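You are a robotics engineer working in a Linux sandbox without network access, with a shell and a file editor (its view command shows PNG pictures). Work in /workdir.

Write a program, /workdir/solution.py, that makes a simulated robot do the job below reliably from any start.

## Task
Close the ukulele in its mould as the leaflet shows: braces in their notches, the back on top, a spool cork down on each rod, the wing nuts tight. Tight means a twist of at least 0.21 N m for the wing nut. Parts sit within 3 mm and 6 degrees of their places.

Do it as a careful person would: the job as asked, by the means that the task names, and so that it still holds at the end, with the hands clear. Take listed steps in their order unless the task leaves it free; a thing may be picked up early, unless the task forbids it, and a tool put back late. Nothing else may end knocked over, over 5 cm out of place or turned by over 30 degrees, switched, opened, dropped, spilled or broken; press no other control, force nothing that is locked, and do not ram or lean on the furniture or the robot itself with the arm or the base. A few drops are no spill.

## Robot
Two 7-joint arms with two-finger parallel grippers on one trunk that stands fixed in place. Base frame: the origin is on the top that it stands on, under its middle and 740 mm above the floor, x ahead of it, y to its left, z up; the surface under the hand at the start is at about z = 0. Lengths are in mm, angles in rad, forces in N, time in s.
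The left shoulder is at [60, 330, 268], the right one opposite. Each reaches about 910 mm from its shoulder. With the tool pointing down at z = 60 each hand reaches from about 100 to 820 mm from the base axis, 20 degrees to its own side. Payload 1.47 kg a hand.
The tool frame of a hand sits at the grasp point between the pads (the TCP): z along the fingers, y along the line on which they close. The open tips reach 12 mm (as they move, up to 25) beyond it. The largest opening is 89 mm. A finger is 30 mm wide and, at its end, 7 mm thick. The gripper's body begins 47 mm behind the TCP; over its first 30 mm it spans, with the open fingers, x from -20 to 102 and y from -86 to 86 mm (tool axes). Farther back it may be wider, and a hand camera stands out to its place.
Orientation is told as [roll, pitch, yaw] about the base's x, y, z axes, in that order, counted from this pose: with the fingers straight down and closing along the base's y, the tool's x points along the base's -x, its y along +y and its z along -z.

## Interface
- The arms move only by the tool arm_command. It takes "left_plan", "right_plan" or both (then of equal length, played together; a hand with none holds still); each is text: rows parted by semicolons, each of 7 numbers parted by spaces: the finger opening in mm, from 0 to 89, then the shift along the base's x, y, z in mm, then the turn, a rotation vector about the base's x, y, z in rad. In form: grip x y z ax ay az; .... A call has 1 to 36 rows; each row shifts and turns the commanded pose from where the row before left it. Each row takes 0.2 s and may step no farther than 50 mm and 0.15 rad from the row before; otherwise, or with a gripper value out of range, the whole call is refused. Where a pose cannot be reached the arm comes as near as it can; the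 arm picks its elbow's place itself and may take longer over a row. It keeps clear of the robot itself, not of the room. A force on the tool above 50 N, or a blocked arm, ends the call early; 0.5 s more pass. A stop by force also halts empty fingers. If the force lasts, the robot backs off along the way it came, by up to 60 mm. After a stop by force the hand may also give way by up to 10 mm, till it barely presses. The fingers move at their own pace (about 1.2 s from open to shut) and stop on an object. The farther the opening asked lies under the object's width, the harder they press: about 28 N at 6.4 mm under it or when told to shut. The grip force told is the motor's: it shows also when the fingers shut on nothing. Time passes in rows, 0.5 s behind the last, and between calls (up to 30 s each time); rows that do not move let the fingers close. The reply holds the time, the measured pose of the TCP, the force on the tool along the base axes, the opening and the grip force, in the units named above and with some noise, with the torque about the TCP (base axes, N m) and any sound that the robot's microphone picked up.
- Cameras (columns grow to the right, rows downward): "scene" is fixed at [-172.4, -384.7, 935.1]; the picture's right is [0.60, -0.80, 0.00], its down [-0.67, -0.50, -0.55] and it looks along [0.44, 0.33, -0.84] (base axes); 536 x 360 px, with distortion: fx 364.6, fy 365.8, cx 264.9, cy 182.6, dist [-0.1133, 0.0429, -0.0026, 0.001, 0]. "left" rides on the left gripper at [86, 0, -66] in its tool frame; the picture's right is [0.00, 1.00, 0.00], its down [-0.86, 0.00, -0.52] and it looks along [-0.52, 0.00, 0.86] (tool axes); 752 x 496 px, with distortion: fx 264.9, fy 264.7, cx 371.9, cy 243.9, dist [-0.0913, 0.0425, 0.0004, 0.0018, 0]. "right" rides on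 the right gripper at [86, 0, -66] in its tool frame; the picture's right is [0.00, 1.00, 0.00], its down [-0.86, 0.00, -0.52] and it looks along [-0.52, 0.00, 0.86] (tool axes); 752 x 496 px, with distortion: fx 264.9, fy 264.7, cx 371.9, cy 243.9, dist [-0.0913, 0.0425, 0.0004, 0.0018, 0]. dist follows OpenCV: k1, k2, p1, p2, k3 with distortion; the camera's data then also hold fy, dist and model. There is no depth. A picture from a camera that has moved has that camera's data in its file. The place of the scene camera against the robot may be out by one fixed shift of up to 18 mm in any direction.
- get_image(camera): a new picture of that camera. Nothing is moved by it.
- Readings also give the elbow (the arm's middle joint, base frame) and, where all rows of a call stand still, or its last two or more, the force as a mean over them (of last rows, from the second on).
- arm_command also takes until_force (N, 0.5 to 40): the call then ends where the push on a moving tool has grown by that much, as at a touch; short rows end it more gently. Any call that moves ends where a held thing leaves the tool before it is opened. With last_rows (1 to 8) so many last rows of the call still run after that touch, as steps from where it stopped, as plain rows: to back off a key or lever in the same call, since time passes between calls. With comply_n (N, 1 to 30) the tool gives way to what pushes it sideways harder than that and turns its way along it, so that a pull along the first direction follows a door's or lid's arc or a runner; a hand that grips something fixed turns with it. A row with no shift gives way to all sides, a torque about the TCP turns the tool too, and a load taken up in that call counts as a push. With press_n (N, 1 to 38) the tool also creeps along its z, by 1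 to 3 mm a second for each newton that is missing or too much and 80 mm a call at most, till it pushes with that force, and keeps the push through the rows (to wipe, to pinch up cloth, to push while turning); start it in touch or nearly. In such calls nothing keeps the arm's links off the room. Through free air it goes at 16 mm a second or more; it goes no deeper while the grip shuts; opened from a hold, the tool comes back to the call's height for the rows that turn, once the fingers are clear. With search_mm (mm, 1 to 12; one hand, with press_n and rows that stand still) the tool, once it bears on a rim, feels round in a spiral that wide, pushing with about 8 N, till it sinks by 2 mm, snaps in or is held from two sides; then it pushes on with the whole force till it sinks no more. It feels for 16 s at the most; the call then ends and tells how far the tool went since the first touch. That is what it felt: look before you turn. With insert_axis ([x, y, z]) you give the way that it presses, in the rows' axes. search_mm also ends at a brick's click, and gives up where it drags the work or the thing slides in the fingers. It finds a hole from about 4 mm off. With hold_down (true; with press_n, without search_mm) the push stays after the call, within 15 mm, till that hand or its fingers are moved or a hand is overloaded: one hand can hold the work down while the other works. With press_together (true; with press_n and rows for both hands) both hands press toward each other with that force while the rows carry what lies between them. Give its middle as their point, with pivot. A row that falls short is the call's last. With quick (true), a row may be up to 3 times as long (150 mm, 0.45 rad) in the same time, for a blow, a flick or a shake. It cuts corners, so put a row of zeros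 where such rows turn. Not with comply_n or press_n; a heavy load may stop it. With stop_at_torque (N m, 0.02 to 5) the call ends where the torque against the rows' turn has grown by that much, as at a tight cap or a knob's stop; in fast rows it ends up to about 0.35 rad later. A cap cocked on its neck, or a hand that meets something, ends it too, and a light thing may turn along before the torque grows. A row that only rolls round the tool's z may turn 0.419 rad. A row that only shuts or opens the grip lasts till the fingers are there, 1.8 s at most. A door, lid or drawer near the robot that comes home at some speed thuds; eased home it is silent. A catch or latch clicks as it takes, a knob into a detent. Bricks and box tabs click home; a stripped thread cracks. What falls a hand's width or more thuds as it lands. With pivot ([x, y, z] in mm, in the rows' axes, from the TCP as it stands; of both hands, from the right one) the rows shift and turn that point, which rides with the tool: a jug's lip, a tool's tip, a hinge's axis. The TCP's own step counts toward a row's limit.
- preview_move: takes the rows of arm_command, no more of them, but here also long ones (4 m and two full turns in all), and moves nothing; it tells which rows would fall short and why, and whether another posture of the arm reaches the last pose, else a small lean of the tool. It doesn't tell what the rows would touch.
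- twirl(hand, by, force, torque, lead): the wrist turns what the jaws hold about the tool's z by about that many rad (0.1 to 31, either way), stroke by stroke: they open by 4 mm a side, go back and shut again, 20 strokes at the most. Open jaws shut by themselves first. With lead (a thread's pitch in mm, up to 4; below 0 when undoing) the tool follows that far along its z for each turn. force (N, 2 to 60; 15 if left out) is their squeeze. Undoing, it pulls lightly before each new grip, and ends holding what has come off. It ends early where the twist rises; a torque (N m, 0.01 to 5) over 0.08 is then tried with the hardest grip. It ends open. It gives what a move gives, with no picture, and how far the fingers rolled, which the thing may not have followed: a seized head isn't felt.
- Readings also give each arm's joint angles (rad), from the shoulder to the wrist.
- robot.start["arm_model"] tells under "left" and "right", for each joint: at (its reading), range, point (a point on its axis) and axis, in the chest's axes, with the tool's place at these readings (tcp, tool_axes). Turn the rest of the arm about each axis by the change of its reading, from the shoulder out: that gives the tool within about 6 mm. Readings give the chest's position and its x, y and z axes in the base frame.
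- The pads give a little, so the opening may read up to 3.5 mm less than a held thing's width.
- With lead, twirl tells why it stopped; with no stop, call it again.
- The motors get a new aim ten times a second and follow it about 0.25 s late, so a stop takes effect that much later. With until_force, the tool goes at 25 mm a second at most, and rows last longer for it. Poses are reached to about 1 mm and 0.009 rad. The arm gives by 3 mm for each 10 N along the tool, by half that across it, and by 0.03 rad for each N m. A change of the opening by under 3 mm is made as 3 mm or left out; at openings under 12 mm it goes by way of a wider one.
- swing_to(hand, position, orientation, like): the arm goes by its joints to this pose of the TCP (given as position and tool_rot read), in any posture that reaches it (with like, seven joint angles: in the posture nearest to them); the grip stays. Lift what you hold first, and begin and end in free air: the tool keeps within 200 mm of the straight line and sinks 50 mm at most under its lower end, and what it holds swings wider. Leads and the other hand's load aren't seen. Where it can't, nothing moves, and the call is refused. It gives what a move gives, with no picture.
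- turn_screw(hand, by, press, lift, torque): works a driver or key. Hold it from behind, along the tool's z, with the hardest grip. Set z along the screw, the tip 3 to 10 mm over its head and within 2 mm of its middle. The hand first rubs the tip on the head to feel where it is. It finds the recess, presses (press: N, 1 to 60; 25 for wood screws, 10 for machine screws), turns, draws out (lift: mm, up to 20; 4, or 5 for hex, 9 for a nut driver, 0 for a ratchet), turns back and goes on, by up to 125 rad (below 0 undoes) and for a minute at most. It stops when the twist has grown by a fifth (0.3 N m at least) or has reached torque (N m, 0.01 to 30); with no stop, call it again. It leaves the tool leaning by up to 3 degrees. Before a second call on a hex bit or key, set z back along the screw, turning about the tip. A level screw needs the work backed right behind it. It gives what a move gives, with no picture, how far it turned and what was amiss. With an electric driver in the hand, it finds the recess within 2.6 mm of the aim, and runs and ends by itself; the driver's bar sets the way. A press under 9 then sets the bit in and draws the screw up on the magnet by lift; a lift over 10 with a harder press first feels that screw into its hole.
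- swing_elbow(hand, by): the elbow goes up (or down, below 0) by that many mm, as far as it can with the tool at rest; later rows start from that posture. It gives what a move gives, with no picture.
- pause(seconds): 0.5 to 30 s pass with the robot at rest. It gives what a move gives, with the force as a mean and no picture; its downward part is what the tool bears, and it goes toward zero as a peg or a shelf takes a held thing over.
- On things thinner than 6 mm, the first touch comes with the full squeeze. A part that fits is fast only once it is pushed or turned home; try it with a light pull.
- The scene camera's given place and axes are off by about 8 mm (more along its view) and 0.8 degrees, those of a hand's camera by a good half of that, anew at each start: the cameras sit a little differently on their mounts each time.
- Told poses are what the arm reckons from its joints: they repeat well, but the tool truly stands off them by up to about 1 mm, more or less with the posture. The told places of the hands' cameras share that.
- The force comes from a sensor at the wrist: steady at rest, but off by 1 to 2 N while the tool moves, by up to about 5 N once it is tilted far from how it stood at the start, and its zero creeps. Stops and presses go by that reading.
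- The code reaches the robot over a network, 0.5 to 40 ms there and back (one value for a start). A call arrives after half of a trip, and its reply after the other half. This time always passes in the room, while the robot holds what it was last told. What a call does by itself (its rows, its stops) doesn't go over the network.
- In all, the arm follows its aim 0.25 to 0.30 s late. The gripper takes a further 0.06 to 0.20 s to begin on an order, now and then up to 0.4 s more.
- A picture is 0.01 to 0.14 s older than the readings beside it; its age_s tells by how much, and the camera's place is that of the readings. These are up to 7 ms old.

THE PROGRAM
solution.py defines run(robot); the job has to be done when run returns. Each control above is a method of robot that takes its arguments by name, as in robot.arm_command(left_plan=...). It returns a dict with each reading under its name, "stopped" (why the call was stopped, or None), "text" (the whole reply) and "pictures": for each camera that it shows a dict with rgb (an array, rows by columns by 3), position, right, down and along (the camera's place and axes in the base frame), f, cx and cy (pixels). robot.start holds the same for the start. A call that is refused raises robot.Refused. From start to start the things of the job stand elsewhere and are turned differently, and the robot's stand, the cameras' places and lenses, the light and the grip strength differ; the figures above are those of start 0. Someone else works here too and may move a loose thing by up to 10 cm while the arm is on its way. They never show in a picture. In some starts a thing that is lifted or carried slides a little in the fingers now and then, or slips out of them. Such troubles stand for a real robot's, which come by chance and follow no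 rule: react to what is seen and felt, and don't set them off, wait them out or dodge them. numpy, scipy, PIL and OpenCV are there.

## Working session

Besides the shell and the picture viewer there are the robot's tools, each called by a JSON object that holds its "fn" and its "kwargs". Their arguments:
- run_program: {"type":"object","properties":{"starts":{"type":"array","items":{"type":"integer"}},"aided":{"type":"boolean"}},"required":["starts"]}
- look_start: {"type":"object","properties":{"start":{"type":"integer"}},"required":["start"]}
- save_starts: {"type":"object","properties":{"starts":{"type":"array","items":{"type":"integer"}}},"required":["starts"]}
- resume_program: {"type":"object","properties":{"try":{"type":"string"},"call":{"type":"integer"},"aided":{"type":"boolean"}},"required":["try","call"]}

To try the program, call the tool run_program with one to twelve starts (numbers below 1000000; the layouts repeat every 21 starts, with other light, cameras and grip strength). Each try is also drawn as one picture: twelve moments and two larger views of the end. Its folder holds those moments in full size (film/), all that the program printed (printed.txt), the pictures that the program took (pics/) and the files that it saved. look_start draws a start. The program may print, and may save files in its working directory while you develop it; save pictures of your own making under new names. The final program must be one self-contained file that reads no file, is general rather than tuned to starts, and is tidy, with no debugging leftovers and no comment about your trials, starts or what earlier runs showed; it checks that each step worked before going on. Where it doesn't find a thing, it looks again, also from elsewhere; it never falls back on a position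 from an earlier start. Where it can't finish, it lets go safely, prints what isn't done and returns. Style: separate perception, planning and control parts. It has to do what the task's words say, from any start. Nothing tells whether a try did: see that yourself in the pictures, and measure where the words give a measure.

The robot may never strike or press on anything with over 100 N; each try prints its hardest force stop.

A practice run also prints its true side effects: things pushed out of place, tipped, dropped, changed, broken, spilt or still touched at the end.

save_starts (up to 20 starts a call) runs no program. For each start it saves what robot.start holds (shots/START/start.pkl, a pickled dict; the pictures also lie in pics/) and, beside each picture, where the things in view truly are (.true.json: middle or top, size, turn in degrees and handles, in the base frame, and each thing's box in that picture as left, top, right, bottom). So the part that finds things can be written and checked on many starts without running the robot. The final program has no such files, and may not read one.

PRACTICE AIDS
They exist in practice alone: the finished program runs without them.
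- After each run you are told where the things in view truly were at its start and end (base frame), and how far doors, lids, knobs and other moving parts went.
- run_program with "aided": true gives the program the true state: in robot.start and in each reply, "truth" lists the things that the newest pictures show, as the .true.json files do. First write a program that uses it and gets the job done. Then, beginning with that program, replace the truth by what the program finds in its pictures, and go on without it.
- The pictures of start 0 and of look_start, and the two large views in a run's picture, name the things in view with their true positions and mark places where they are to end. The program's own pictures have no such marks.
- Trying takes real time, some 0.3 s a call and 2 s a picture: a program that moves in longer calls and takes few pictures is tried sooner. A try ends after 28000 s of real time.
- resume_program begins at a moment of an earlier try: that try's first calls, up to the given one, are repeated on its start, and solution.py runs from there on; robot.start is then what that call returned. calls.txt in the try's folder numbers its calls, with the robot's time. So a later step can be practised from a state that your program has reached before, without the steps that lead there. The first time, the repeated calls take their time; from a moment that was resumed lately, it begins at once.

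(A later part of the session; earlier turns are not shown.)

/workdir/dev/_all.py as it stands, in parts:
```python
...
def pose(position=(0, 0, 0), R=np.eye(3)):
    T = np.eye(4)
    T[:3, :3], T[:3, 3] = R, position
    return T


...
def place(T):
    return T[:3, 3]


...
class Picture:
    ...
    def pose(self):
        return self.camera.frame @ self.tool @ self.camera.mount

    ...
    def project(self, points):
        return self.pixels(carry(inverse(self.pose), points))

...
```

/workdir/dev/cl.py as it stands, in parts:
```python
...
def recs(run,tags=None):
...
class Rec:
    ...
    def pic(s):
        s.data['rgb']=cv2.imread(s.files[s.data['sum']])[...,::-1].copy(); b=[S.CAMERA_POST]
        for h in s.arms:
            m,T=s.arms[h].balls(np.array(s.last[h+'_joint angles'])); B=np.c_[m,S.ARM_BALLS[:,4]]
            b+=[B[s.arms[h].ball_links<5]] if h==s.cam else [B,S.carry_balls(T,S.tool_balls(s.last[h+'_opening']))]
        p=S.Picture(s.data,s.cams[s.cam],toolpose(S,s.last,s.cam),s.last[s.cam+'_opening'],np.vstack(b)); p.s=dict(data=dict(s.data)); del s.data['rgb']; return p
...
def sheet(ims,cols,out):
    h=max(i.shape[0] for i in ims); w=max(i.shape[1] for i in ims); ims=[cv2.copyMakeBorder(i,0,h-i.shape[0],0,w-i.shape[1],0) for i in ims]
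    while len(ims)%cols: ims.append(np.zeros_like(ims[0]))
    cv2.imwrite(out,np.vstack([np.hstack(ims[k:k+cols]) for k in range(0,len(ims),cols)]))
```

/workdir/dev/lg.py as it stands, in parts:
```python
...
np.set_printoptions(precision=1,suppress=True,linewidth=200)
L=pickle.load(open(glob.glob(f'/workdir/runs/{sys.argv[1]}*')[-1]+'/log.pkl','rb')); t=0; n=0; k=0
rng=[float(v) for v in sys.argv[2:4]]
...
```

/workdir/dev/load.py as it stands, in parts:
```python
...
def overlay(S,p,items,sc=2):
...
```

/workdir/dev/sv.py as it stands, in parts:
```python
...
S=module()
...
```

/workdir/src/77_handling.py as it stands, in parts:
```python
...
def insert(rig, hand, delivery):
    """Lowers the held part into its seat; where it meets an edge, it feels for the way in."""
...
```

{"fn": "run_program", "kwargs": {"starts": [43,44,45,46,47,48,49,50,51,52], "aided": true}}

```text
start 43: the program ran to its end; ended at 906 s after 490 calls; force stops 0; side effects: none; picture: runs/017_start43/film.png
truly, at the start (base frame, mm): middle brace middle [110.0, 109.0, 7.0], turned 23.0 degrees; short brace middle [163.0, 69.0, 7.0], turned 1.0 degrees; long brace middle [240.0, 24.0, 9.0], turned 179.0 degrees; ukulele back middle [405.0, 278.0, 13.0], turned 171.0 degrees; clamp spool middle [49.0, -186.0, 9.0], turned 135.0 degrees; clamp spool middle [206.0, -261.0, 9.0], turned -95.0 degrees; clamp spool middle [541.0, -328.0, 9.0], turned -19.0 degrees; clamp spool middle [127.0, -244.0, 9.0], turned -2.0 degrees; clamp spool middle [365.0, -160.0, 9.0], turned 11.0 degrees; wing nut middle [298.0, -254.0, 7.0], turned -57.0 degrees; wing nut middle [443.0, -133.0, 7.0], turned 117.0 degrees; wing nut middle [403.0, -229.0, 7.0], turned -162.0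 degrees; wing nut middle [285.0, -138.0, 7.0], turned 132.0 degrees; wing nut middle [458.0, -208.0, 7.0], turned -123.0 degrees; rectifier valve middle [418.0, -339.0, 57.0], turned -90.0 degrees; power valve middle [333.0, -339.0, 49.0], turned -90.0 degrees
truly, at the end (base frame, mm): middle brace middle [357.0, 115.0, 63.0], turned -90.0 degrees; short brace middle [358.0, 62.0, 63.0], turned -90.0 degrees; long brace middle [238.0, 25.0, 4.0], turned 0.0 degrees; ukulele back middle [405.0, 278.0, 13.0], turned 171.0 degrees; clamp spool middle [49.0, -186.0, 9.0], turned 135.0 degrees; clamp spool middle [206.0, -261.0, 9.0], turned -95.0 degrees; clamp spool middle [541.0, -328.0, 9.0], turned -19.0 degrees; clamp spool middle [127.0, -244.0, 9.0], turned -2.0 degrees; clamp spool middle [365.0, -160.0, 9.0], turned 11.0 degrees; wing nut middle [298.0, -254.0, 7.0], turned -57.0 degrees; wing nut middle [443.0, -133.0, 7.0], turned 117.0 degrees; wing nut middle [403.0, -229.0, 7.0], turned -162.0 degrees; wing nut middle [285.0, -138.0, 7.0], turned 132.0 degrees; wing nut middle [458.0, -208.0, 7.0], turned -123.0 degrees; care kit middle [283.0, 575.0, 15.0], turned -90.0 degrees; rectifier valve middle [418.0, -339.0, 57.0], turned -90.0 degrees
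[261] Trying again: something is in the way at the long brace
[275] Trying again: something is in the way at the long brace
[293] Trying again: something is in the way at the long brace
[315] Trying again: the fingers missed the long brace
[381] Trying again: no long brace that can be taken is to be seen
[431] Trying again: no long brace that can be taken is to be seen
[480] Trying again: no long brace that can be taken is to be seen
[522] Trying again: no long brace that can be taken is to be seen
[573] Trying again: no long brace that can be taken is to be seen
[622] Trying again: no long brace that can be taken is to be seen
[680] Trying again: no long brace that can be taken is to be seen
[731] Trying again: no long brace that can be taken is to be seen
[771] Trying again: no long brace that can be taken is to be seen
[811] Trying again: no long brace that can be taken is to be seen
[860] Trying again: no long brace that can be taken is to be seen
[905] Trying again: no long brace that can be taken is to be seen
[905] Giving up: no long brace gets into its place
[905] Not in place: long brace, back, spool, spool, spool, spool, spool, wing nut, wing nut, wing nut, wing nut, wing nut
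real s 1243 cpu 116

start 44: the program ran to its end; ended at 1375 s after 796 calls; force stops 0; side effects: none; picture: runs/017_start44/film.png
truly, at the start (base frame, mm): middle brace middle [188.0, -74.0, 11.0], turned -33.0 degrees; short brace middle [176.0, 96.0, 11.0], turned 105.0 degrees; long brace middle [114.0, -179.0, 7.0], turned -174.0 degrees; ukulele back middle [360.0, 287.0, 13.0], turned -173.0 degrees; clamp spool middle [334.0, -184.0, 9.0], turned -26.0 degrees; clamp spool middle [409.0, -138.0, 9.0], turned 44.0 degrees; clamp spool middle [427.0, -234.0, 9.0], turned 164.0 degrees; clamp spool middle [643.0, -312.0, 9.0], turned 168.0 degrees; clamp spool middle [504.0, -235.0, 9.0], turned 106.0 degrees; wing nut middle [571.0, -325.0, 7.0], turned -25.0 degrees; wing nut middle [485.0, -38.0, 7.0], turned 118.0 degrees; wing nut middle [264.0, -194.0, 7.0], turned 142.0 degrees; wing nut middle [322.0, -127.0, 7.0], turned -23.0 degrees; wing nut middle [354.0, -254.0, 7.0], turned 71.0 degrees; rectifier valve middle [418.0, -339.0, 57.0], turned -90.0 degrees; power valve middle [333.0, -339.0, 49.0], turned -90.0 degrees
truly, at the end (base frame, mm): ukulele back middle [358.0, 40.0, 83.0], turned -90.0 degrees; clamp spool middle [267.0, -15.0, 82.0], turned 157.0 degrees; clamp spool middle [431.0, 118.0, 82.0], turned 67.0 degrees; clamp spool middle [285.0, 117.0, 82.0], turned 58.0 degrees; clamp spool middle [448.0, -16.0, 82.0], turned 79.0 degrees; clamp spool middle [358.0, -91.0, 82.0], turned -164.0 degrees; wing nut middle [268.0, -15.0, 99.0], turned 10.0 degrees; wing nut middle [262.0, -190.0, 6.0], turned -91.0 degrees; wing nut middle [286.0, 118.0, 99.0], turned 10.0 degrees; wing nut middle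 [310.0, -128.0, 7.0], turned -55.0 degrees; wing nut middle [358.0, -90.0, 99.0], turned -167.0 degrees; rectifier valve middle [418.0, -339.0, 57.0], turned -90.0 degrees; small valve middle [418.0, -393.0, 43.0], turned -90.0 degrees; power valve middle [333.0, -339.0, 49.0], turned -90.0 degrees; small valve middle [333.0, -393.0, 43.0], turned -90.0 degrees; power valve middle [248.0, -339.0, 49.0], turned -90.0 degrees
[452] Trying again: the wing nut has slipped out
[609] Trying again: the wing nut has slipped out
[799] Trying again: the fingers missed the wing nut
[967] Trying again: the fingers missed the wing nut
[1011] Trying again: the fingers missed the wing nut
[1375] Giving up: no wing nut gets into its place
[1375] Not in place: wing nut, wing nut
real s 1941 cpu 95

start 45: the program ran to its end; ended at 1253 s after 742 calls; force stops 0; side effects: none; picture: runs/017_start45/film.png
truly, at the start (base frame, mm): middle brace middle [109.0, 124.0, 7.0], turned 125.0 degrees; short brace middle [151.0, 206.0, 9.0], turned -104.0 degrees; long brace middle [115.0, -115.0, 9.0], turned 99.0 degrees; ukulele back middle [360.0, 320.0, 13.0], turned 176.0 degrees; clamp spool middle [528.0, -336.0, 9.0], turned -87.0 degrees; clamp spool middle [288.0, -193.0, 9.0], turned -7.0 degrees; clamp spool middle [424.0, -142.0, 9.0], turned -178.0 degrees; clamp spool middle [187.0, -260.0, 9.0], turned -52.0 degrees; clamp spool middle [605.0, -262.0, 9.0], turned -107.0 degrees; wing nut middle [476.0, -162.0, 7.0], turned -110.0 degrees; wing nut middle [271.0, -128.0, 7.0], turned 158.0 degrees; wing nut middle [347.0, -229.0, 7.0], turned -103.0 degrees; wing nut middle [507.0, -210.0, 7.0], turned -166.0 degrees; wing nut middle [459.0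, -271.0, 7.0], turned -69.0 degrees; rectifier valve middle [418.0, -339.0, 57.0], turned -90.0 degrees; power valve middle [333.0, -339.0, 49.0], turned -90.0 degrees
truly, at the end (base frame, mm): ukulele back middle [358.0, 40.0, 83.0], turned -90.0 degrees; clamp spool middle [358.0, -91.0, 82.0], turned 54.0 degrees; clamp spool middle [285.0, 118.0, 82.0], turned 156.0 degrees; clamp spool middle [447.0, -15.0, 82.0], turned -60.0 degrees; clamp spool middle [430.0, 118.0, 82.0], turned 115.0 degrees; clamp spool middle [267.0, -15.0, 82.0], turned -86.0 degrees; wing nut middle [358.0, -91.0, 99.0], turned -85.0 degrees; wing nut middle [271.0, -128.0, 7.0], turned 158.0 degrees; wing nut middle [286.0, 118.0, 99.0], turned 12.0 degrees; wing nut middle [268.0, -15.0, 99.0], turned 16.0 degrees; wing nut middle [306.0, 307.0, 6.0], turned -119.0 degrees; rectifier valve middle [418.0, -339.0, 57.0], turned -90.0 degrees; small valve middle [418.0, -393.0, 43.0], turned -90.0 degrees; power valve middle [333.0, -339.0, 49.0], turned -90.0 degrees; small valve middle [333.0, -393.0, 43.0], turned -90.0 degrees; power valve middle [248.0, -339.0, 49.0], turned -90.0 degrees
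[395] Trying again: the right hand fell short: None
[691] Trying again: the wing nut is not between the fingers
[859] Trying again: the wing nut is not between the fingers
[917] Trying again: the fingers missed the wing nut
[1253] Giving up: no wing nut gets into its place
[1253] Not in place: wing nut, wing nut
real s 1703 cpu 86

start 46: the program ran to its end; ended at 234 s after 144 calls; force stops 0; side effects: none; picture: runs/017_start46/film.png
truly, at the start (base frame, mm): middle brace middle [78.0, 85.0, 7.0], turned 161.0 degrees; short brace middle [311.0, -119.0, 7.0], turned -20.0 degrees; long brace middle [198.0, 25.0, 11.0], turned 0.0 degrees; ukulele back middle [352.0, 425.0, 13.0], turned -179.0 degrees; clamp spool middle [371.0, -67.0, 9.0], turned 26.0 degrees; clamp spool middle [145.0, 233.0, 9.0], turned 105.0 degrees; clamp spool middle [584.0, -138.0, 9.0], turned -149.0 degrees; clamp spool middle [449.0, -51.0, 9.0], turned -160.0 degrees; clamp spool middle [390.0, -161.0, 9.0], turned 101.0 degrees; wing nut middle [195.0, -149.0, 7.0], turned -42.0 degrees; wing nut middle [275.0, -33.0, 7.0], turned 123.0 degrees; wing nut middle [118.0, -237.0, 7.0], turned -60.0 degrees; wing nut middle [447.0, -136.0, 7.0], turned 99.0 degrees; wing nut middle [506.0, -112.0, 7.0], turned 153.0 degrees; rectifier valve middle [418.0, -239.0, 57.0], turned -90.0 degrees; power valve middle [333.0, -239.0, 49.0], turned -90.0 degrees
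truly, at the end (base frame, mm): middle brace middle [357.0, 215.0, 63.0], turned -90.0 degrees; short brace middle [359.0, 162.0, 63.0], turned -89.0 degrees; long brace middle [198.0, 25.0, 11.0], turned 0.0 degrees; ukulele back middle [352.0, 425.0, 13.0], turned -179.0 degrees; clamp spool middle [371.0, -67.0, 9.0], turned 26.0 degrees; clamp spool middle [145.0, 233.0, 9.0], turned 105.0 degrees; clamp spool middle [584.0, -138.0, 9.0], turned -149.0 degrees; clamp spool middle [449.0, -51.0, 9.0], turned -160.0 degrees; clamp spool middle [390.0, -161.0, 9.0], turned 101.0 degrees; wing nut middle [195.0, -149.0, 7.0], turned -42.0 degrees; wing nut middle [275.0, -33.0, 7.0], turned 123.0 degrees; wing nut middle [118.0, -237.0, 7.0], turned -60.0 degrees; wing nut middle [447.0, -136.0, 7.0], turned 99.0 degrees; wing nut middle [506.0, -112.0, 7.0], turned 153.0 degrees; power valve middle [248.0, -239.0, 49.0], turned -90.0 degrees; brace rest middle [198.0, 148.0, 4.0], turned -90.0 degrees
[234] Giving up: no long brace gets into its place
[234] Not in place: long brace, back, spool, spool, spool, spool, spool, wing nut, wing nut, wing nut, wing nut, wing nut
real s 437 cpu 50

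start 47: the program ran to its end; ended at 1083 s after 659 calls; force stops 0; side effects: none; picture: runs/017_start47/film.png
truly, at the start (base frame, mm): middle brace middle [309.0, 162.0, 7.0], turned 85.0 degrees; short brace middle [201.0, 652.0, 7.0], turned -5.0 degrees; long brace middle [118.0, 531.0, 7.0], turned 165.0 degrees; ukulele back middle [378.0, 608.0, 13.0], turned 180.0 degrees; clamp spool middle [515.0, 82.0, 9.0], turned 98.0 degrees; clamp spool middle [45.0, 177.0, 9.0], turned -151.0 degrees; clamp spool middle [485.0, 155.0, 9.0], turned -93.0 degrees; clamp spool middle [398.0, 30.0, 9.0], turned 35.0 degrees; clamp spool middle [582.0, -44.0, 9.0], turned 144.0 degrees; wing nut middle [219.0, 63.0, 7.0], turned 27.0 degrees; wing nut middle [433.0, 112.0, 7.0], turned 52.0 degrees; wing nut middle [123.0, 46.0, 7.0], turned 123.0 degrees; wing nut middle [488.0, 255.0, 7.0], turned 36.0 degrees; power valve middle [333.0, -39.0, 49.0], turned -90.0 degrees; rectifier valve middle [418.0, -39.0, 57.0], turned -90.0 degrees; power valve middle [248.0, -39.0, 49.0], turned -90.0 degrees
truly, at the end (base frame, mm): ukulele back middle [359.0, 341.0, 83.0], turned -90.0 degrees; clamp spool middle [430.0, 418.0, 82.0], turned 141.0 degrees; clamp spool middle [268.0, 285.0, 82.0], turned -100.0 degrees; clamp spool middle [358.0, 210.0, 82.0], turned -42.0 degrees; clamp spool middle [448.0, 286.0, 82.0], turned -159.0 degrees; clamp spool middle [286.0, 418.0, 82.0], turned 86.0 degrees; wing nut middle [309.0, 612.0, 9.0], turned 121.0 degrees; wing nut middle [448.0, 285.0, 99.0], turned 40.0 degrees; wing nut middle [430.0, 418.0, 99.0], turned 108.0 degrees; wing nut middle [488.0, 255.0, 7.0], turned 36.0 degrees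; care kit middle [283.0, 875.0, 15.0], turned -90.0 degrees; fretboard oil bottle middle [94.0, 795.0, 44.0], turned -105.0 degrees; brace rest middle [198.0, 348.0, 4.0], turned -90.0 degrees; wax pot middle [94.0, 867.0, 27.0], turned -95.0 degrees; amplifier leaflet middle [617.0, -310.0, 133.0], turned -90.0 degrees; nut grease bottle middle [94.0, 935.0, 36.0], turned -85.0 degrees
[199] Trying again: something is in the way at the middle brace
[211] Trying again: something is in the way at the middle brace
[950] Trying again: something is in the way at the wing nut
[963] Trying again: something is in the way at the wing nut
[974] Trying again: something is in the way at the wing nut
[995] Trying again: something is in the way at the wing nut
[1006] Trying again: something is in the way at the wing nut
[1018] Trying again: something is in the way at the wing nut
[1029] Trying again: something is in the way at the wing nut
[1040] Trying again: something is in the way at the wing nut
[1052] Trying again: something is in the way at the wing nut
[1065] Trying again: something is in the way at the wing nut
[1075] Trying again: something is in the way at the wing nut
[1082] Giving up: no wing nut gets into its place
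[1082] Not in place: wing nut, wing nut
real s 1542 cpu 76

start 48: the program ran to its end; ended at 466 s after 286 calls; force stops 0; side effects: none; picture: runs/017_start48/film.png
truly, at the start (base frame, mm): middle brace middle [260.0, -182.0, 7.0], turned 154.0 degrees; short brace middle [194.0, 328.0, 7.0], turned 11.0 degrees; long brace middle [196.0, 55.0, 11.0], turned -38.0 degrees; ukulele back middle [375.0, 310.0, 13.0], turned -179.0 degrees; clamp spool middle [408.0, -244.0, 9.0], turned -60.0 degrees; clamp spool middle [417.0, -166.0, 9.0], turned 73.0 degrees; clamp spool middle [556.0, -313.0, 9.0], turned -19.0 degrees; wing nut middle [548.0, -236.0, 7.0], turned 80.0 degrees; wing nut middle [169.0, -326.0, 7.0], turned -98.0 degrees; wing nut middle [491.0, 122.0, 7.0], turned -154.0 degrees; wing nut middle [242.0, -270.0, 7.0], turned 45.0 degrees; wing nut middle [199.0, -198.0, 7.0], turned -86.0 degrees; ukulele leaflet middle [617.0, 40.0, 133.0], turned -90.0 degrees; rectifier valve middle [418.0, -339.0, 57.0], turned -90.0 degrees; power valve middle [333.0, -339.0, 49.0], turned -90.0 degrees; power valve middle [248.0, -339.0, 49.0], turned -90.0 degrees
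truly, at the end (base frame, mm): middle brace middle [358.0, 115.0, 63.0], turned -90.0 degrees; short brace middle [194.0, 328.0, 7.0], turned 11.0 degrees; long brace middle [358.0, -20.0, 63.0], turned 90.0 degrees; ukulele back middle [375.0, 310.0, 13.0], turned -179.0 degrees; clamp spool middle [83.0, 22.0, 9.0], turned 89.0 degrees; clamp spool middle [83.0, -206.0, 9.0], turned -112.0 degrees; clamp spool middle [408.0, -244.0, 9.0], turned -60.0 degrees; clamp spool middle [417.0, -166.0, 9.0], turned 73.0 degrees; clamp spool middle [556.0, -313.0, 9.0], turned -19.0 degrees; wing nut middle [548.0, -236.0, 7.0], turned 80.0 degrees; wing nut middle [169.0, -326.0, 7.0], turned -98.0 degrees; wing nut middle [491.0, 122.0, 7.0], turned -154.0 degrees; wing nut middle [242.0, -270.0, 7.0], turned 45.0 degrees; wing nut middle [199.0, -198.0, 7.0], turned -86.0 degrees; rectifier valve middle [418.0, -339.0, 57.0], turned -90.0 degrees; small valve middle [418.0, -393.0, 43.0], turned -90.0 degrees
[155] Trying again: something is in the way at the short brace
[199] Trying again: something is in the way at the short brace
[219] Trying again: something is in the way at the short brace
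[227] Trying again: something is in the way at the short brace
[297] Trying again: something is in the way at the short brace
[312] Trying again: something is in the way at the short brace
[319] Trying again: something is in the way at the short brace
[327] Trying again: something is in the way at the short brace
[334] Trying again: something is in the way at the short brace
[342] Trying again: something is in the way at the short brace
[349] Trying again: something is in the way at the short brace
[357] Trying again: something is in the way at the short brace
[365] Trying again: something is in the way at the short brace
[372] Trying again: something is in the way at the short brace
[380] Trying again: something is in the way at the short brace
[388] Trying again: something is in the way at the short brace
[395] Trying again: something is in the way at the short brace
[403] Trying again: something is in the way at the short brace
[411] Trying again: something is in the way at the short brace
[419] Trying again: something is in the way at the short brace
[427] Trying again: something is in the way at the short brace
[435] Trying again: something is in the way at the short brace
[443] Trying again: something is in the way at the short brace
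[451] Trying again: something is in the way at the short brace
[459] Trying again: something is in the way at the short brace
[465] Giving up: no short brace gets into its place
[465] Not in place: short brace, back, spool, spool, spool, spool, spool, wing nut, wing nut, wing nut, wing nut, wing nut
real s 726 cpu 74

start 49: the program ran to its end; ended at 1272 s after 793 calls; force stops 0; side effects: none; picture: runs/017_start49/film.png
truly, at the start (base frame, mm): middle brace middle [200.0, 161.0, 11.0], turned -49.0 degrees; short brace middle [426.0, 213.0, 7.0], turned -88.0 degrees; long brace middle [176.0, -257.0, 7.0], turned -6.0 degrees; ukulele back middle [373.0, 316.0, 13.0], turned -179.0 degrees; clamp spool middle [515.0, -331.0, 9.0], turned 22.0 degrees; clamp spool middle [402.0, -134.0, 9.0], turned 101.0 degrees; clamp spool middle [424.0, -250.0, 9.0], turned 13.0 degrees; clamp spool middle [267.0, -245.0, 9.0], turned 118.0 degrees; wing nut middle [481.0, -184.0, 7.0], turned 25.0 degrees; wing nut middle [490.0, 60.0, 7.0], turned -164.0 degrees; wing nut middle [338.0, -185.0, 7.0], turned -145.0 degrees; wing nut middle [566.0, -269.0, 7.0], turned -61.0 degrees; brace rest middle [213.0, 75.0, 4.0], turned -88.0 degrees; ukulele leaflet middle [619.0, 24.0, 133.0], turned -89.0 degrees; rectifier valve middle [418.0, -339.0, 57.0], turned -90.0 degrees; power valve middle [333.0, -339.0, 49.0], turned -90.0 degrees
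truly, at the end (base frame, mm): ukulele back middle [359.0, 40.0, 83.0], turned -90.0 degrees; clamp spool middle [431.0, 118.0, 82.0], turned 154.0 degrees; clamp spool middle [267.0, -15.0, 82.0], turned -101.0 degrees; clamp spool middle [449.0, -15.0, 82.0], turned -112.0 degrees; clamp spool middle [358.0, -91.0, 82.0], turned -64.0 degrees; clamp spool middle [285.0, 118.0, 82.0], turned 52.0 degrees; wing nut middle [358.0, -90.0, 99.0], turned -46.0 degrees; wing nut middle [430.0, 118.0, 99.0], turned -137.0 degrees; wing nut middle [448.0, -15.0, 99.0], turned -75.0 degrees; wing nut middle [268.0, -15.0, 99.0], turned 16.0 degrees; wing nut middle [286.0, 118.0, 99.0], turned 16.0 degrees; rectifier valve middle [418.0, -339.0, 57.0], turned -90.0 degrees; small valve middle [418.0, -393.0, 43.0], turned -90.0 degrees; power valve middle [333.0, -339.0, 49.0], turned -90.0 degrees; small valve middle [333.0, -393.0, 43.0], turned -90.0 degrees; power valve middle [248.0, -339.0, 49.0], turned -90.0 degrees
[902] Trying again: the wing nut has slipped out
[963] Trying again: the fingers missed the wing nut
[1272] The ukulele is closed and clamped.
real s 1734 cpu 74

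start 50: the program ran to its end; ended at 1079 s after 634 calls; force stops 0; side effects: none; picture: runs/017_start50/film.png
truly, at the start (base frame, mm): middle brace middle [225.0, -109.0, 9.0], turned 23.0 degrees; short brace middle [413.0, 250.0, 7.0], turned -90.0 degrees; long brace middle [81.0, -126.0, 7.0], turned 4.0 degrees; ukulele back middle [442.0, 358.0, 13.0], turned 177.0 degrees; clamp spool middle [178.0, -309.0, 9.0], turned -106.0 degrees; clamp spool middle [99.0, -9.0, 9.0], turned -156.0 degrees; clamp spool middle [348.0, -207.0, 9.0], turned -178.0 degrees; clamp spool middle [337.0, -134.0, 9.0], turned -72.0 degrees; clamp spool middle [658.0, -307.0, 9.0], turned 28.0 degrees; wing nut middle [273.0, -248.0, 7.0], turned 2.0 degrees; wing nut middle [644.0, -216.0, 7.0], turned -59.0 degrees; wing nut middle [400.0, -262.0, 7.0], turned 98.0 degrees; wing nut middle [484.0, -145.0, 7.0], turned -10.0 degrees; rectifier valve middle [418.0, -339.0, 57.0], turned -90.0 degrees; power valve middle [333.0, -339.0, 49.0], turned -90.0 degrees; small valve middle [418.0, -393.0, 43.0], turned -90.0 degrees
truly, at the end (base frame, mm): ukulele back middle [359.0, 40.0, 83.0], turned -90.0 degrees; clamp spool middle [448.0, -14.0, 82.0], turned 172.0 degrees; clamp spool middle [430.0, 118.0, 82.0], turned 176.0 degrees; clamp spool middle [359.0, -91.0, 82.0], turned -146.0 degrees; clamp spool middle [286.0, 118.0, 82.0], turned -92.0 degrees; clamp spool middle [268.0, -15.0, 82.0], turned -154.0 degrees; wing nut middle [273.0, -248.0, 7.0], turned 2.0 degrees; wing nut middle [286.0, 118.0, 99.0], turned -164.0 degrees; wing nut middle [644.0, -216.0, 7.0], turned -59.0 degrees; wing nut middle [400.0, -262.0, 7.0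], turned 98.0 degrees; wing nut middle [562.0, -288.0, 6.0], turned -120.0 degrees; rectifier valve middle [418.0, -339.0, 57.0], turned -90.0 degrees; small valve middle [418.0, -393.0, 43.0], turned -90.0 degrees; power valve middle [333.0, -339.0, 49.0], turned -90.0 degrees; small valve middle [333.0, -393.0, 43.0], turned -90.0 degrees; power valve middle [248.0, -339.0, 49.0], turned -90.0 degrees
[383] Trying again: no way for the left arm
[467] Trying again: the wing nut has slipped out
[650] Trying again: the wing nut has slipped out
[746] Trying again: the wing nut has slipped out
[857] Trying again: the wing nut has slipped out
[1078] Giving up: no wing nut gets into its place
[1078] Not in place: wing nut, wing nut, wing nut, wing nut
real s 1541 cpu 96

start 51: the program ran to its end; ended at 1325 s after 820 calls; force stops 0; side effects: none; picture: runs/017_start51/film.png
truly, at the start (base frame, mm): middle brace middle [126.0, 130.0, 7.0], turned 16.0 degrees; short brace middle [66.0, 154.0, 7.0], turned 12.0 degrees; long brace middle [53.0, -199.0, 7.0], turned 160.0 degrees; ukulele back middle [355.0, 332.0, 13.0], turned 179.0 degrees; clamp spool middle [88.0, -58.0, 9.0], turned 133.0 degrees; clamp spool middle [508.0, -331.0, 9.0], turned 119.0 degrees; clamp spool middle [366.0, -246.0, 9.0], turned 1.0 degrees; clamp spool middle [658.0, -232.0, 9.0], turned 156.0 degrees; clamp spool middle [549.0, -217.0, 9.0], turned -175.0 degrees; wing nut middle [221.0, -275.0, 7.0], turned -109.0 degrees; wing nut middle [226.0, -211.0, 7.0], turned -177.0 degrees; wing nut middle [267.0, -128.0, 7.0], turned 42.0 degrees; wing nut middle [132.0, -162.0, 7.0], turned 97.0 degrees; wing nut middle [467.0, -172.0, 7.0], turned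 -19.0 degrees; rectifier valve middle [418.0, -339.0, 57.0], turned -90.0 degrees; power valve middle [333.0, -339.0, 49.0], turned -90.0 degrees
truly, at the end (base frame, mm): ukulele back middle [357.0, 41.0, 83.0], turned -90.0 degrees; clamp spool middle [431.0, 118.0, 82.0], turned 146.0 degrees; clamp spool middle [358.0, -91.0, 82.0], turned 116.0 degrees; clamp spool middle [448.0, -15.0, 82.0], turned -82.0 degrees; clamp spool middle [268.0, -15.0, 82.0], turned -83.0 degrees; clamp spool middle [286.0, 118.0, 82.0], turned -168.0 degrees; wing nut middle [358.0, -90.0, 99.0], turned -77.0 degrees; wing nut middle [268.0, -15.0, 99.0], turned -45.0 degrees; wing nut middle [430.0, 118.0, 99.0], turned -76.0 degrees; wing nut middle [286.0, 118.0, 99.0], turned -166.0 degrees; wing nut middle [448.0, -15.0, 99.0], turned -76.0 degrees; rectifier valve middle [418.0, -339.0, 57.0], turned -90.0 degrees; small valve middle [418.0, -393.0, 43.0], turned -90.0 degrees; power valve middle [333.0, -339.0, 49.0], turned -90.0 degrees; small valve middle [333.0, -393.0, 43.0], turned -90.0 degrees; power valve middle [248.0, -339.0, 49.0], turned -90.0 degrees
[152] Trying again: the fingers missed the middle brace
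[259] Trying again: no way for the left arm
[317] Trying again: the long brace does not go into its place
[1173] Trying again: the fingers missed the wing nut
[1324] The ukulele is closed and clamped.
real s 1893 cpu 89

start 52: the program ran to its end; ended at 1139 s after 691 calls; force stops 1, the hardest at 50 N; side effects: none; picture: runs/017_start52/film.png
truly, at the start (base frame, mm): middle brace middle [103.0, 186.0, 7.0], turned 138.0 degrees; short brace middle [182.0, 395.0, 7.0], turned -26.0 degrees; long brace middle [121.0, 53.0, 7.0], turned -154.0 degrees; ukulele back middle [375.0, 421.0, 13.0], turned 175.0 degrees; clamp spool middle [54.0, -159.0, 9.0], turned -42.0 degrees; clamp spool middle [65.0, -88.0, 9.0], turned 59.0 degrees; clamp spool middle [341.0, -115.0, 9.0], turned 157.0 degrees; clamp spool middle [427.0, -69.0, 9.0], turned -43.0 degrees; clamp spool middle [679.0, -132.0, 9.0], turned 132.0 degrees; wing nut middle [276.0, -108.0, 7.0], turned 43.0 degrees; wing nut middle [271.0, -62.0, 7.0], turned 1.0 degrees; wing nut middle [167.0, -147.0, 7.0], turned 46.0 degrees; wing nut middle [420.0, -146.0, 7.0], turned 167.0 degrees; wing nut middle [339.0, -33.0, 7.0], turned 130.0 degrees; rectifier valve middle [418.0, -239.0, 57.0], turned -90.0 degrees; power valve middle [333.0, -239.0, 49.0], turned -90.0 degrees
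truly, at the end (base frame, mm): ukulele back middle [358.0, 140.0, 83.0], turned -90.0 degrees; clamp spool middle [285.0, 219.0, 82.0], turned 11.0 degrees; clamp spool middle [430.0, 218.0, 82.0], turned -21.0 degrees; clamp spool middle [268.0, 85.0, 82.0], turned -8.0 degrees; clamp spool middle [358.0, 9.0, 82.0], turned -72.0 degrees; clamp spool middle [448.0, 85.0, 82.0], turned -180.0 degrees; wing nut middle [268.0, 85.0, 99.0], turned -25.0 degrees; wing nut middle [286.0, 218.0, 99.0], turned 69.0 degrees; wing nut middle [381.0, 452.0, 6.0], turned -150.0 degrees; wing nut middle [430.0, 218.0, 99.0], turned 71.0 degrees; wing nut middle [339.0, -33.0, 7.0], turned 130.0 degrees; care kit middle [283.0, 675.0, 15.0], turned -90.0 degrees; fretboard oil bottle middle [94.0, 595.0, 44.0], turned -105.0 degrees; small valve middle [333.0, -293.0, 43.0], turned -90.0 degrees; power valve middle [333.0, -239.0, 49.0], turned -90.0 degrees; small valve middle [248.0, -293.0, 43.0], turned -90.0 degrees
[302] Trying again: the right arm was stopped: stopped (right hand): the force on the tool passed its limit at 50 N (the readings are from after the stop) (hand on the robot's body); the commanded pose is now the measured one
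[673] Trying again: the wing nut is not between the fingers
[902] Trying again: the fingers missed the wing nut
[916] Trying again: the fingers missed the wing nut
[930] Trying again: the fingers missed the wing nut
[945] Trying again: the fingers missed the wing nut
[959] Trying again: the fingers missed the wing nut
[1139] Giving up: no wing nut gets into its place
[1139] Not in place: wing nut, wing nut
real s 1606 cpu 84
```

```bash
cd /workdir; for n in 43 46 48; do echo == $n; python3 dev/lg.py 017_start$n | uniq -f2 | head -24; done; python3 dev/lg.py 017_start43 245 320
```

```text
== 43
121 snap0 short brace0 [162  68] l c1.1 seat
180 snap1 middle brace0 [111 108] r c1.7 seat
211 snap2 long brace0 [240  23] l c14.8 carry
232 snap3 long brace0 [241  23] l c14.9 carry
248 snap4 long brace0 [240  23] l c14.3 carry
261   !! Trying again: something is in the way at the long brace
265 snap5 long brace0 [241  22] l c16.0 carry
268 snap6 long brace0 [240  24] l c14.1 carry
275   !! Trying again: something is in the way at the long brace
280 snap7 long brace0 [241  24] r c17.3 carry
294   !! Trying again: something is in the way at the long brace
299 snap8 long brace0 [241  25] l c16.1 carry
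315   !! Trying again: the fingers missed the long brace
320 snap9 long brace0 [241  24] l c17.7 carry
322 snap10 long brace0 [234  23] r c12.5 carry
381   !! Trying again: no long brace that can be taken is to be seen
906   !! Giving up: no long brace gets into its place
906   !! Not in place: long brace, back, spool, spool, spool, spool, spool, wing nut, wing nut, wing nut, wing nut, wing nut
== 46
106 snap0 short brace0 [ 311 -117] l c1.2 seat
154 snap1 middle brace0 [78 87] r c2.8 seat
192 snap2 long brace0 [197  26] r c10.5 carry
200 snap3 long brace0 [199  26] r c11.1 carry
201 snap4 long brace0 [198  26] r c10.4 carry
203 snap5 long brace0 [199  26] r c11.0 carry
205 snap6 long brace0 [198  26] r c10.4 carry
207 snap7 long brace0 [199  26] r c11.0 carry
208 snap8 long brace0 [198  26] r c10.4 carry
210 snap9 long brace0 [199  26] r c11.0 carry
212 snap10 long brace0 [198  26] r c10.4 carry
214 snap11 long brace0 [199  26] r c11.0 carry
215 snap12 long brace0 [198  26] r c10.4 carry
217 snap13 long brace0 [199  26] r c11.0 carry
219 snap14 long brace0 [198  26] r c10.4 carry
220 snap15 long brace0 [199  26] r c11.1 carry
222 snap16 long brace0 [198  26] r c10.4 carry
224 snap17 long brace0 [199  26] r c11.0 carry
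226 snap18 long brace0 [198  26] r c10.4 carry
227 snap19 long brace0 [199  26] r c11.0 carry
229 snap20 long brace0 [198  26] r c10.4 carry
231 snap21 long brace0 [199  26] r c11.1 carry
232 snap22 long brace0 [198  26] r c10.4 carry
234   !! Giving up: no long brace gets into its place
== 48
124 snap0 short brace0 [194 328] r c2.5 seat
155   !! Trying again: something is in the way at the short brace
158 snap1 middle brace0 [ 260 -182] l c1.2 seat
189 snap2 short brace0 [196 328] r c5.1 seat
200   !! Trying again: something is in the way at the short brace
202 snap3 short brace0 [196 327] r c6.9 seat
220   !! Trying again: something is in the way at the short brace
223 snap4 short brace0 [196 327] r c8.5 seat
227   !! Trying again: something is in the way at the short brace
230 snap5 long brace0 [197  54] r c8.9 carry
256 snap6 long brace0 [ 309 -201] l c1.2 seat
283 snap7 short brace0 [196 327] r c11.0 seat
297   !! Trying again: something is in the way at the short brace
299 snap8 short brace0 [196 327] r c13.0 seat
312   !! Trying again: something is in the way at the short brace
315 snap9 short brace0 [195 327] r c14.1 seat
320   !! Trying again: something is in the way at the short brace
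322 snap10 short brace0 [196 327] r c16.7 seat
327   !! Trying again: something is in the way at the short brace
330 snap11 short brace0 [196 327] r c18.8 seat
335   !! Trying again: something is in the way at the short brace
337 snap12 short brace0 [196 327] r c21.0 seat
342   !! Trying again: something is in the way at the short brace
345 snap13 short brace0 [195 328] r c22.2 seat
246.6 r swi  -> [349.5  23.4 223.8] y-0.00 o23.9 F[ 0.   1.5 -0.2] Tz0.09 
   look view 126
248.1 r swi  -> [252.1  96.7 238.2] y0.76 o23.9 F[ 0.8 -0.2  0. ] Tz-0.05 
   look view 128
248 snap4 long brace0 [240  23] l c14.3 carry
253.9 r swi  -> [ 440.1 -330.3  398. ] y-3.14 o23.9 F[-0.1  0.5 -0.4] Tz-0.02 
255.8 l swi  -> [231.   94.2 163.3] y1.56 o16.0 F[-0.7  0.1 -0.5] Tz0.00 
   look pick 131
257.2 l arm 3 g16 d[  1.8  -1.3 -88.4] a0.00  -> [232.2  92.8  74.1] y1.57 o16.0 F[-0.5  0.1 -0.3] Tz0.00 
   look pick 133
261.4 l arm 18 g16 d[  0.5   0.4 -42.3] a-0.00 until=4 -> [234.2  93.6  38.3] y1.56 o16.0 F[-0.9 -0.6  0. ] Tz-0.01  the force on the tool changed by as much as was asked; the 
261   !! Trying again: something is in the way at the long brace
265.0 l arm 8 g16 d[ 0.8  0.  75. ] a-0.00 until=15 -> [234.5  93.8 113.6] y1.56 o16.0 F[-0.8  0.1 -0.6] Tz0.00 
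265 snap5 long brace0 [241  22] l c16.0 carry
267.7 l swi  -> [231.7 -48.8 166.4] y1.62 o16.0 F[-0.6  0.3 -0.7] Tz-0.03 
   look pick 137
268 snap6 long brace0 [240  24] l c14.1 carry
270.0 l swi  -> [228.1 -46.1 163. ] y1.55 o16.0 F[-0.6 -0.1 -0.5] Tz0.01 
   look pick 139
271.3 l arm 3 g16 d[  3.1  -0.  -89. ] a0.02  -> [231.3 -46.6  73.9] y1.58 o16.0 F[-0.9  0.  -0.6] Tz0.00 
   look pick 141
275.4 l arm 17 g16 d[  0.5  -0.3 -40.7] a-0.01 until=4 -> [232.2 -46.   37.5] y1.57 o16.0 F[-1.2  0.4  0.4] Tz0.02  the force on the tool changed by as much as was asked; the 
275   !! Trying again: something is in the way at the long brace
280.2 l arm 11 g16 d[  0.8   0.8 105. ] a0.00 until=15 -> [232.2 -45.8 142.1] y1.57 o16.0 F[-0.6 -0.1 -0.8] Tz0.00 
280 snap7 long brace0 [241  24] r c17.3 carry
282.2 r arm 1 g16 d[0. 0. 0.] a0.00  -> [ 440.  -329.9  397.7] y-3.14 o16.0 F[-0.1  0.4 -0.3] Tz-0.01 
284.6 l swi  -> [440.2 330.9 398.3] y-3.14 o16.0 F[-0.8  0.2 -0.3] Tz0.00 
288.3 r swi  -> [231.3 -47.2 162.5] y1.56 o16.0 F[ 0.2 -0.5 -0.4] Tz0.01 
   look pick 147
289.6 r arm 3 g16 d[ -0.5   0.1 -88.8] a0.00  -> [230.8 -46.7  74. ] y1.56 o16.0 F[0.5 0.2 0.2] Tz-0.01 
   look pick 149
293.8 r arm 17 g16 d[  0.2   0.4 -41. ] a0.00 until=4 -> [230.3 -46.   37. ] y1.56 o16.0 F[-0.4 -0.9  1.9] Tz-0.02  the force on the tool changed by as much as was asked; the 
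294   !! Trying again: something is in the way at the long brace
298.6 r arm 11 g16 d[ -0.7   0.3 105.1] a-0.00 until=15 -> [229.2 -46.  142.6] y1.57 o16.0 F[-0.1  0.  -0.5] Tz-0.02 
299 snap8 long brace0 [241  25] l c16.1 carry
303.4 r swi  -> [ 320.3 -330.   398.1] y3.14 o16.0 F[ 0.2  0.5 -0.2] Tz-0.01 
306.0 l swi  -> [230.5 -45.3 166.4] y1.64 o16.0 F[-0.2  0.1 -0.6] Tz-0.01 
   look pick 154
307.3 l arm 3 g16 d[ -0.5   0.1 -88. ] a0.01  -> [230.9 -45.6  78.4] y1.65 o16.0 F[-0.6 -0.2 -0.6] Tz-0.02 
   look pick 156
311.7 l arm 17 g16 d[  0.8  -0.4 -40.5] a-0.01 until=4 -> [230.8 -46.4  40.6] y1.63 o16.0 F[-0.8  0.4  0. ] Tz-0.01  the force on the tool changed by as much as was asked; the 
312.4 l arm 1 g16 d[0.  0.  0.3] a0.00  -> [230.9 -46.4  40.6] y1.63 o16.0 F[-0.8  0.4 -0.5] Tz-0.02 
313.8 l arm 1 g0 d[0. 0. 0.] a0.00  -> [231.5 -46.2  41.5] y1.63 o0.0 F[ 0.1 -0.2  0.2] Tz-0.01 
315.2 l arm 1 g16 d[0. 0. 0.] a0.00  -> [231.3 -46.   41.2] y1.63 o16.0 F[-0.5  0.2 -0.8] Tz-0.01 
315   !! Trying again: the fingers missed the long brace
319.9 l arm 11 g16 d[  0.2  -0.4 105.3] a0.00 until=15 -> [231.1 -45.8 146.3] y1.63 o16.0 F[-0.5  0.  -0.8] Tz-0.02 
320 snap9 long brace0 [241  24] l c17.7 carry
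```

View /workdir/runs/017_start43/film.png

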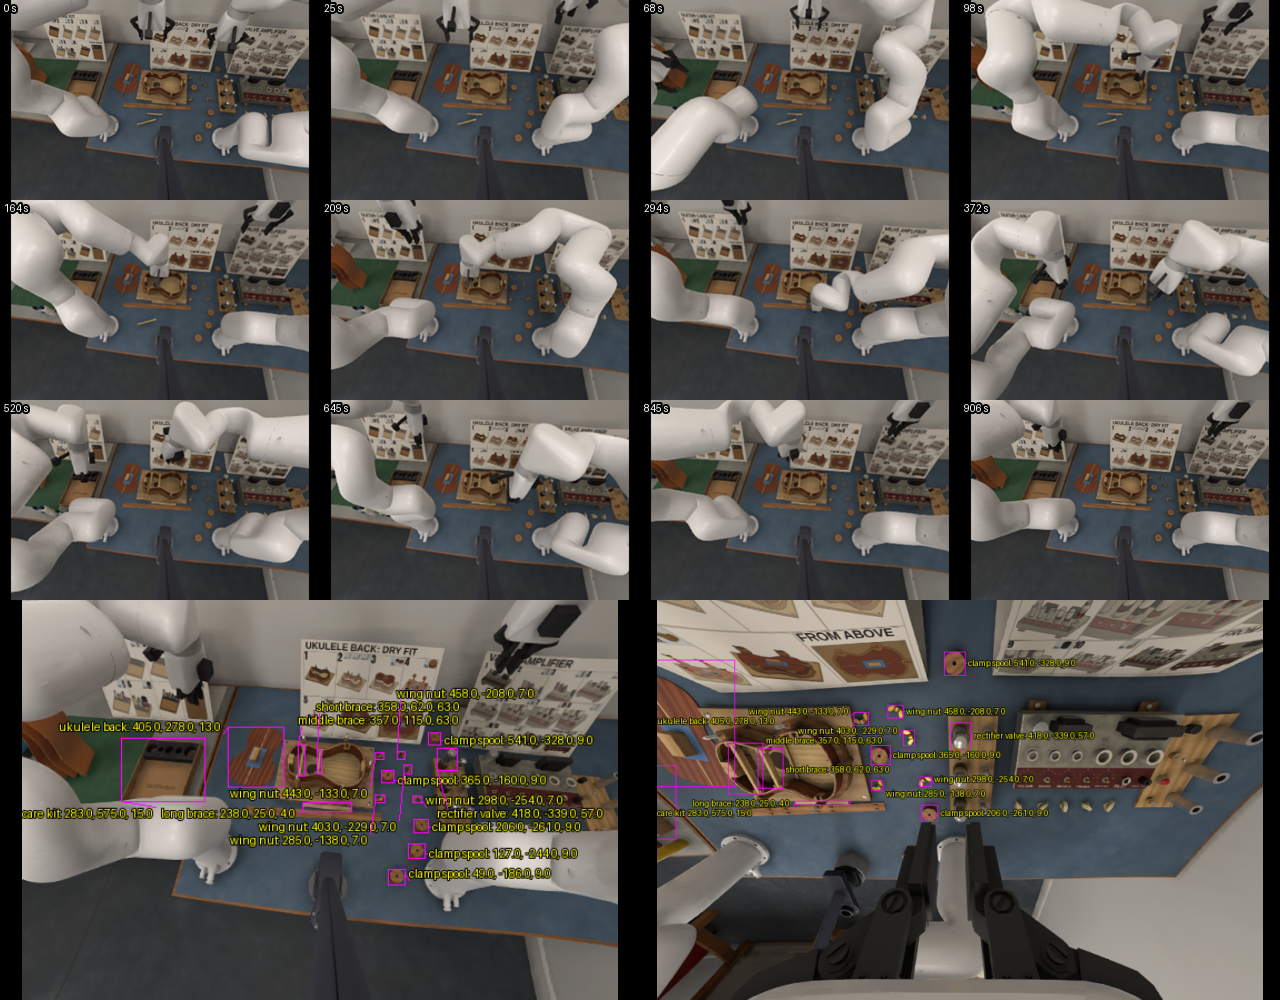

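```bash
cd /workdir; cat > dev/see.py <<'E'
"""see.py RUN t0 t1 [tag] [scale]: sheet of the pictures between two times, with the part's outline"""
import sys; sys.path.insert(0,'dev')
from cl import *
run=glob.glob(f'runs/{sys.argv[1]}*')[-1][5:]; t0,t1=map(float,sys.argv[2:4]); tag=sys.argv[4].split(',') if len(sys.argv)>4 and sys.argv[4]!='-' else None; sc=int(sys.argv[5]) if len(sys.argv)>5 else 1; ims=[]
for r in [r for r in recs(run,tag) if t0<=r.t<=t1][:12]:
    p=r.pic(); it=[(r.part.kind.shape,r.part.pose)] if r.part and not r.held else [(r.held.kind.shape,r.pose@r.held.pose)] if r.held else []
    im=overlay(S,p,it,sc)[:440*sc]
    if sc>1 and it:
        u,v=(p.project(S.place(it[0][1])[None])[0]*sc).astype(int); im=cv2.copyMakeBorder(im,220,220,260,260,0)[max(v,0):max(v,0)+440,max(u,0):max(u,0)+520]
    im=im.copy(); cv2.putText(im,'%.0f %s %s'%(r.t,r.cam,r.tag),(5,20),0,.6,(0,255,255),2); ims.append(im)
sheet(ims,min(len(ims),2 if sc==1 else 3),'v/see.png')
E
sed -i 's/def camera_of(S,v): .*/def camera_of(S,v): return S.Camera(v[0]@v[1],v[2]) if len(v)==5 else S.Camera(*v[:3])/' dev/load.py; python3 dev/see.py 017_start43 250 310 pick 3
```

```text
(no output)
```

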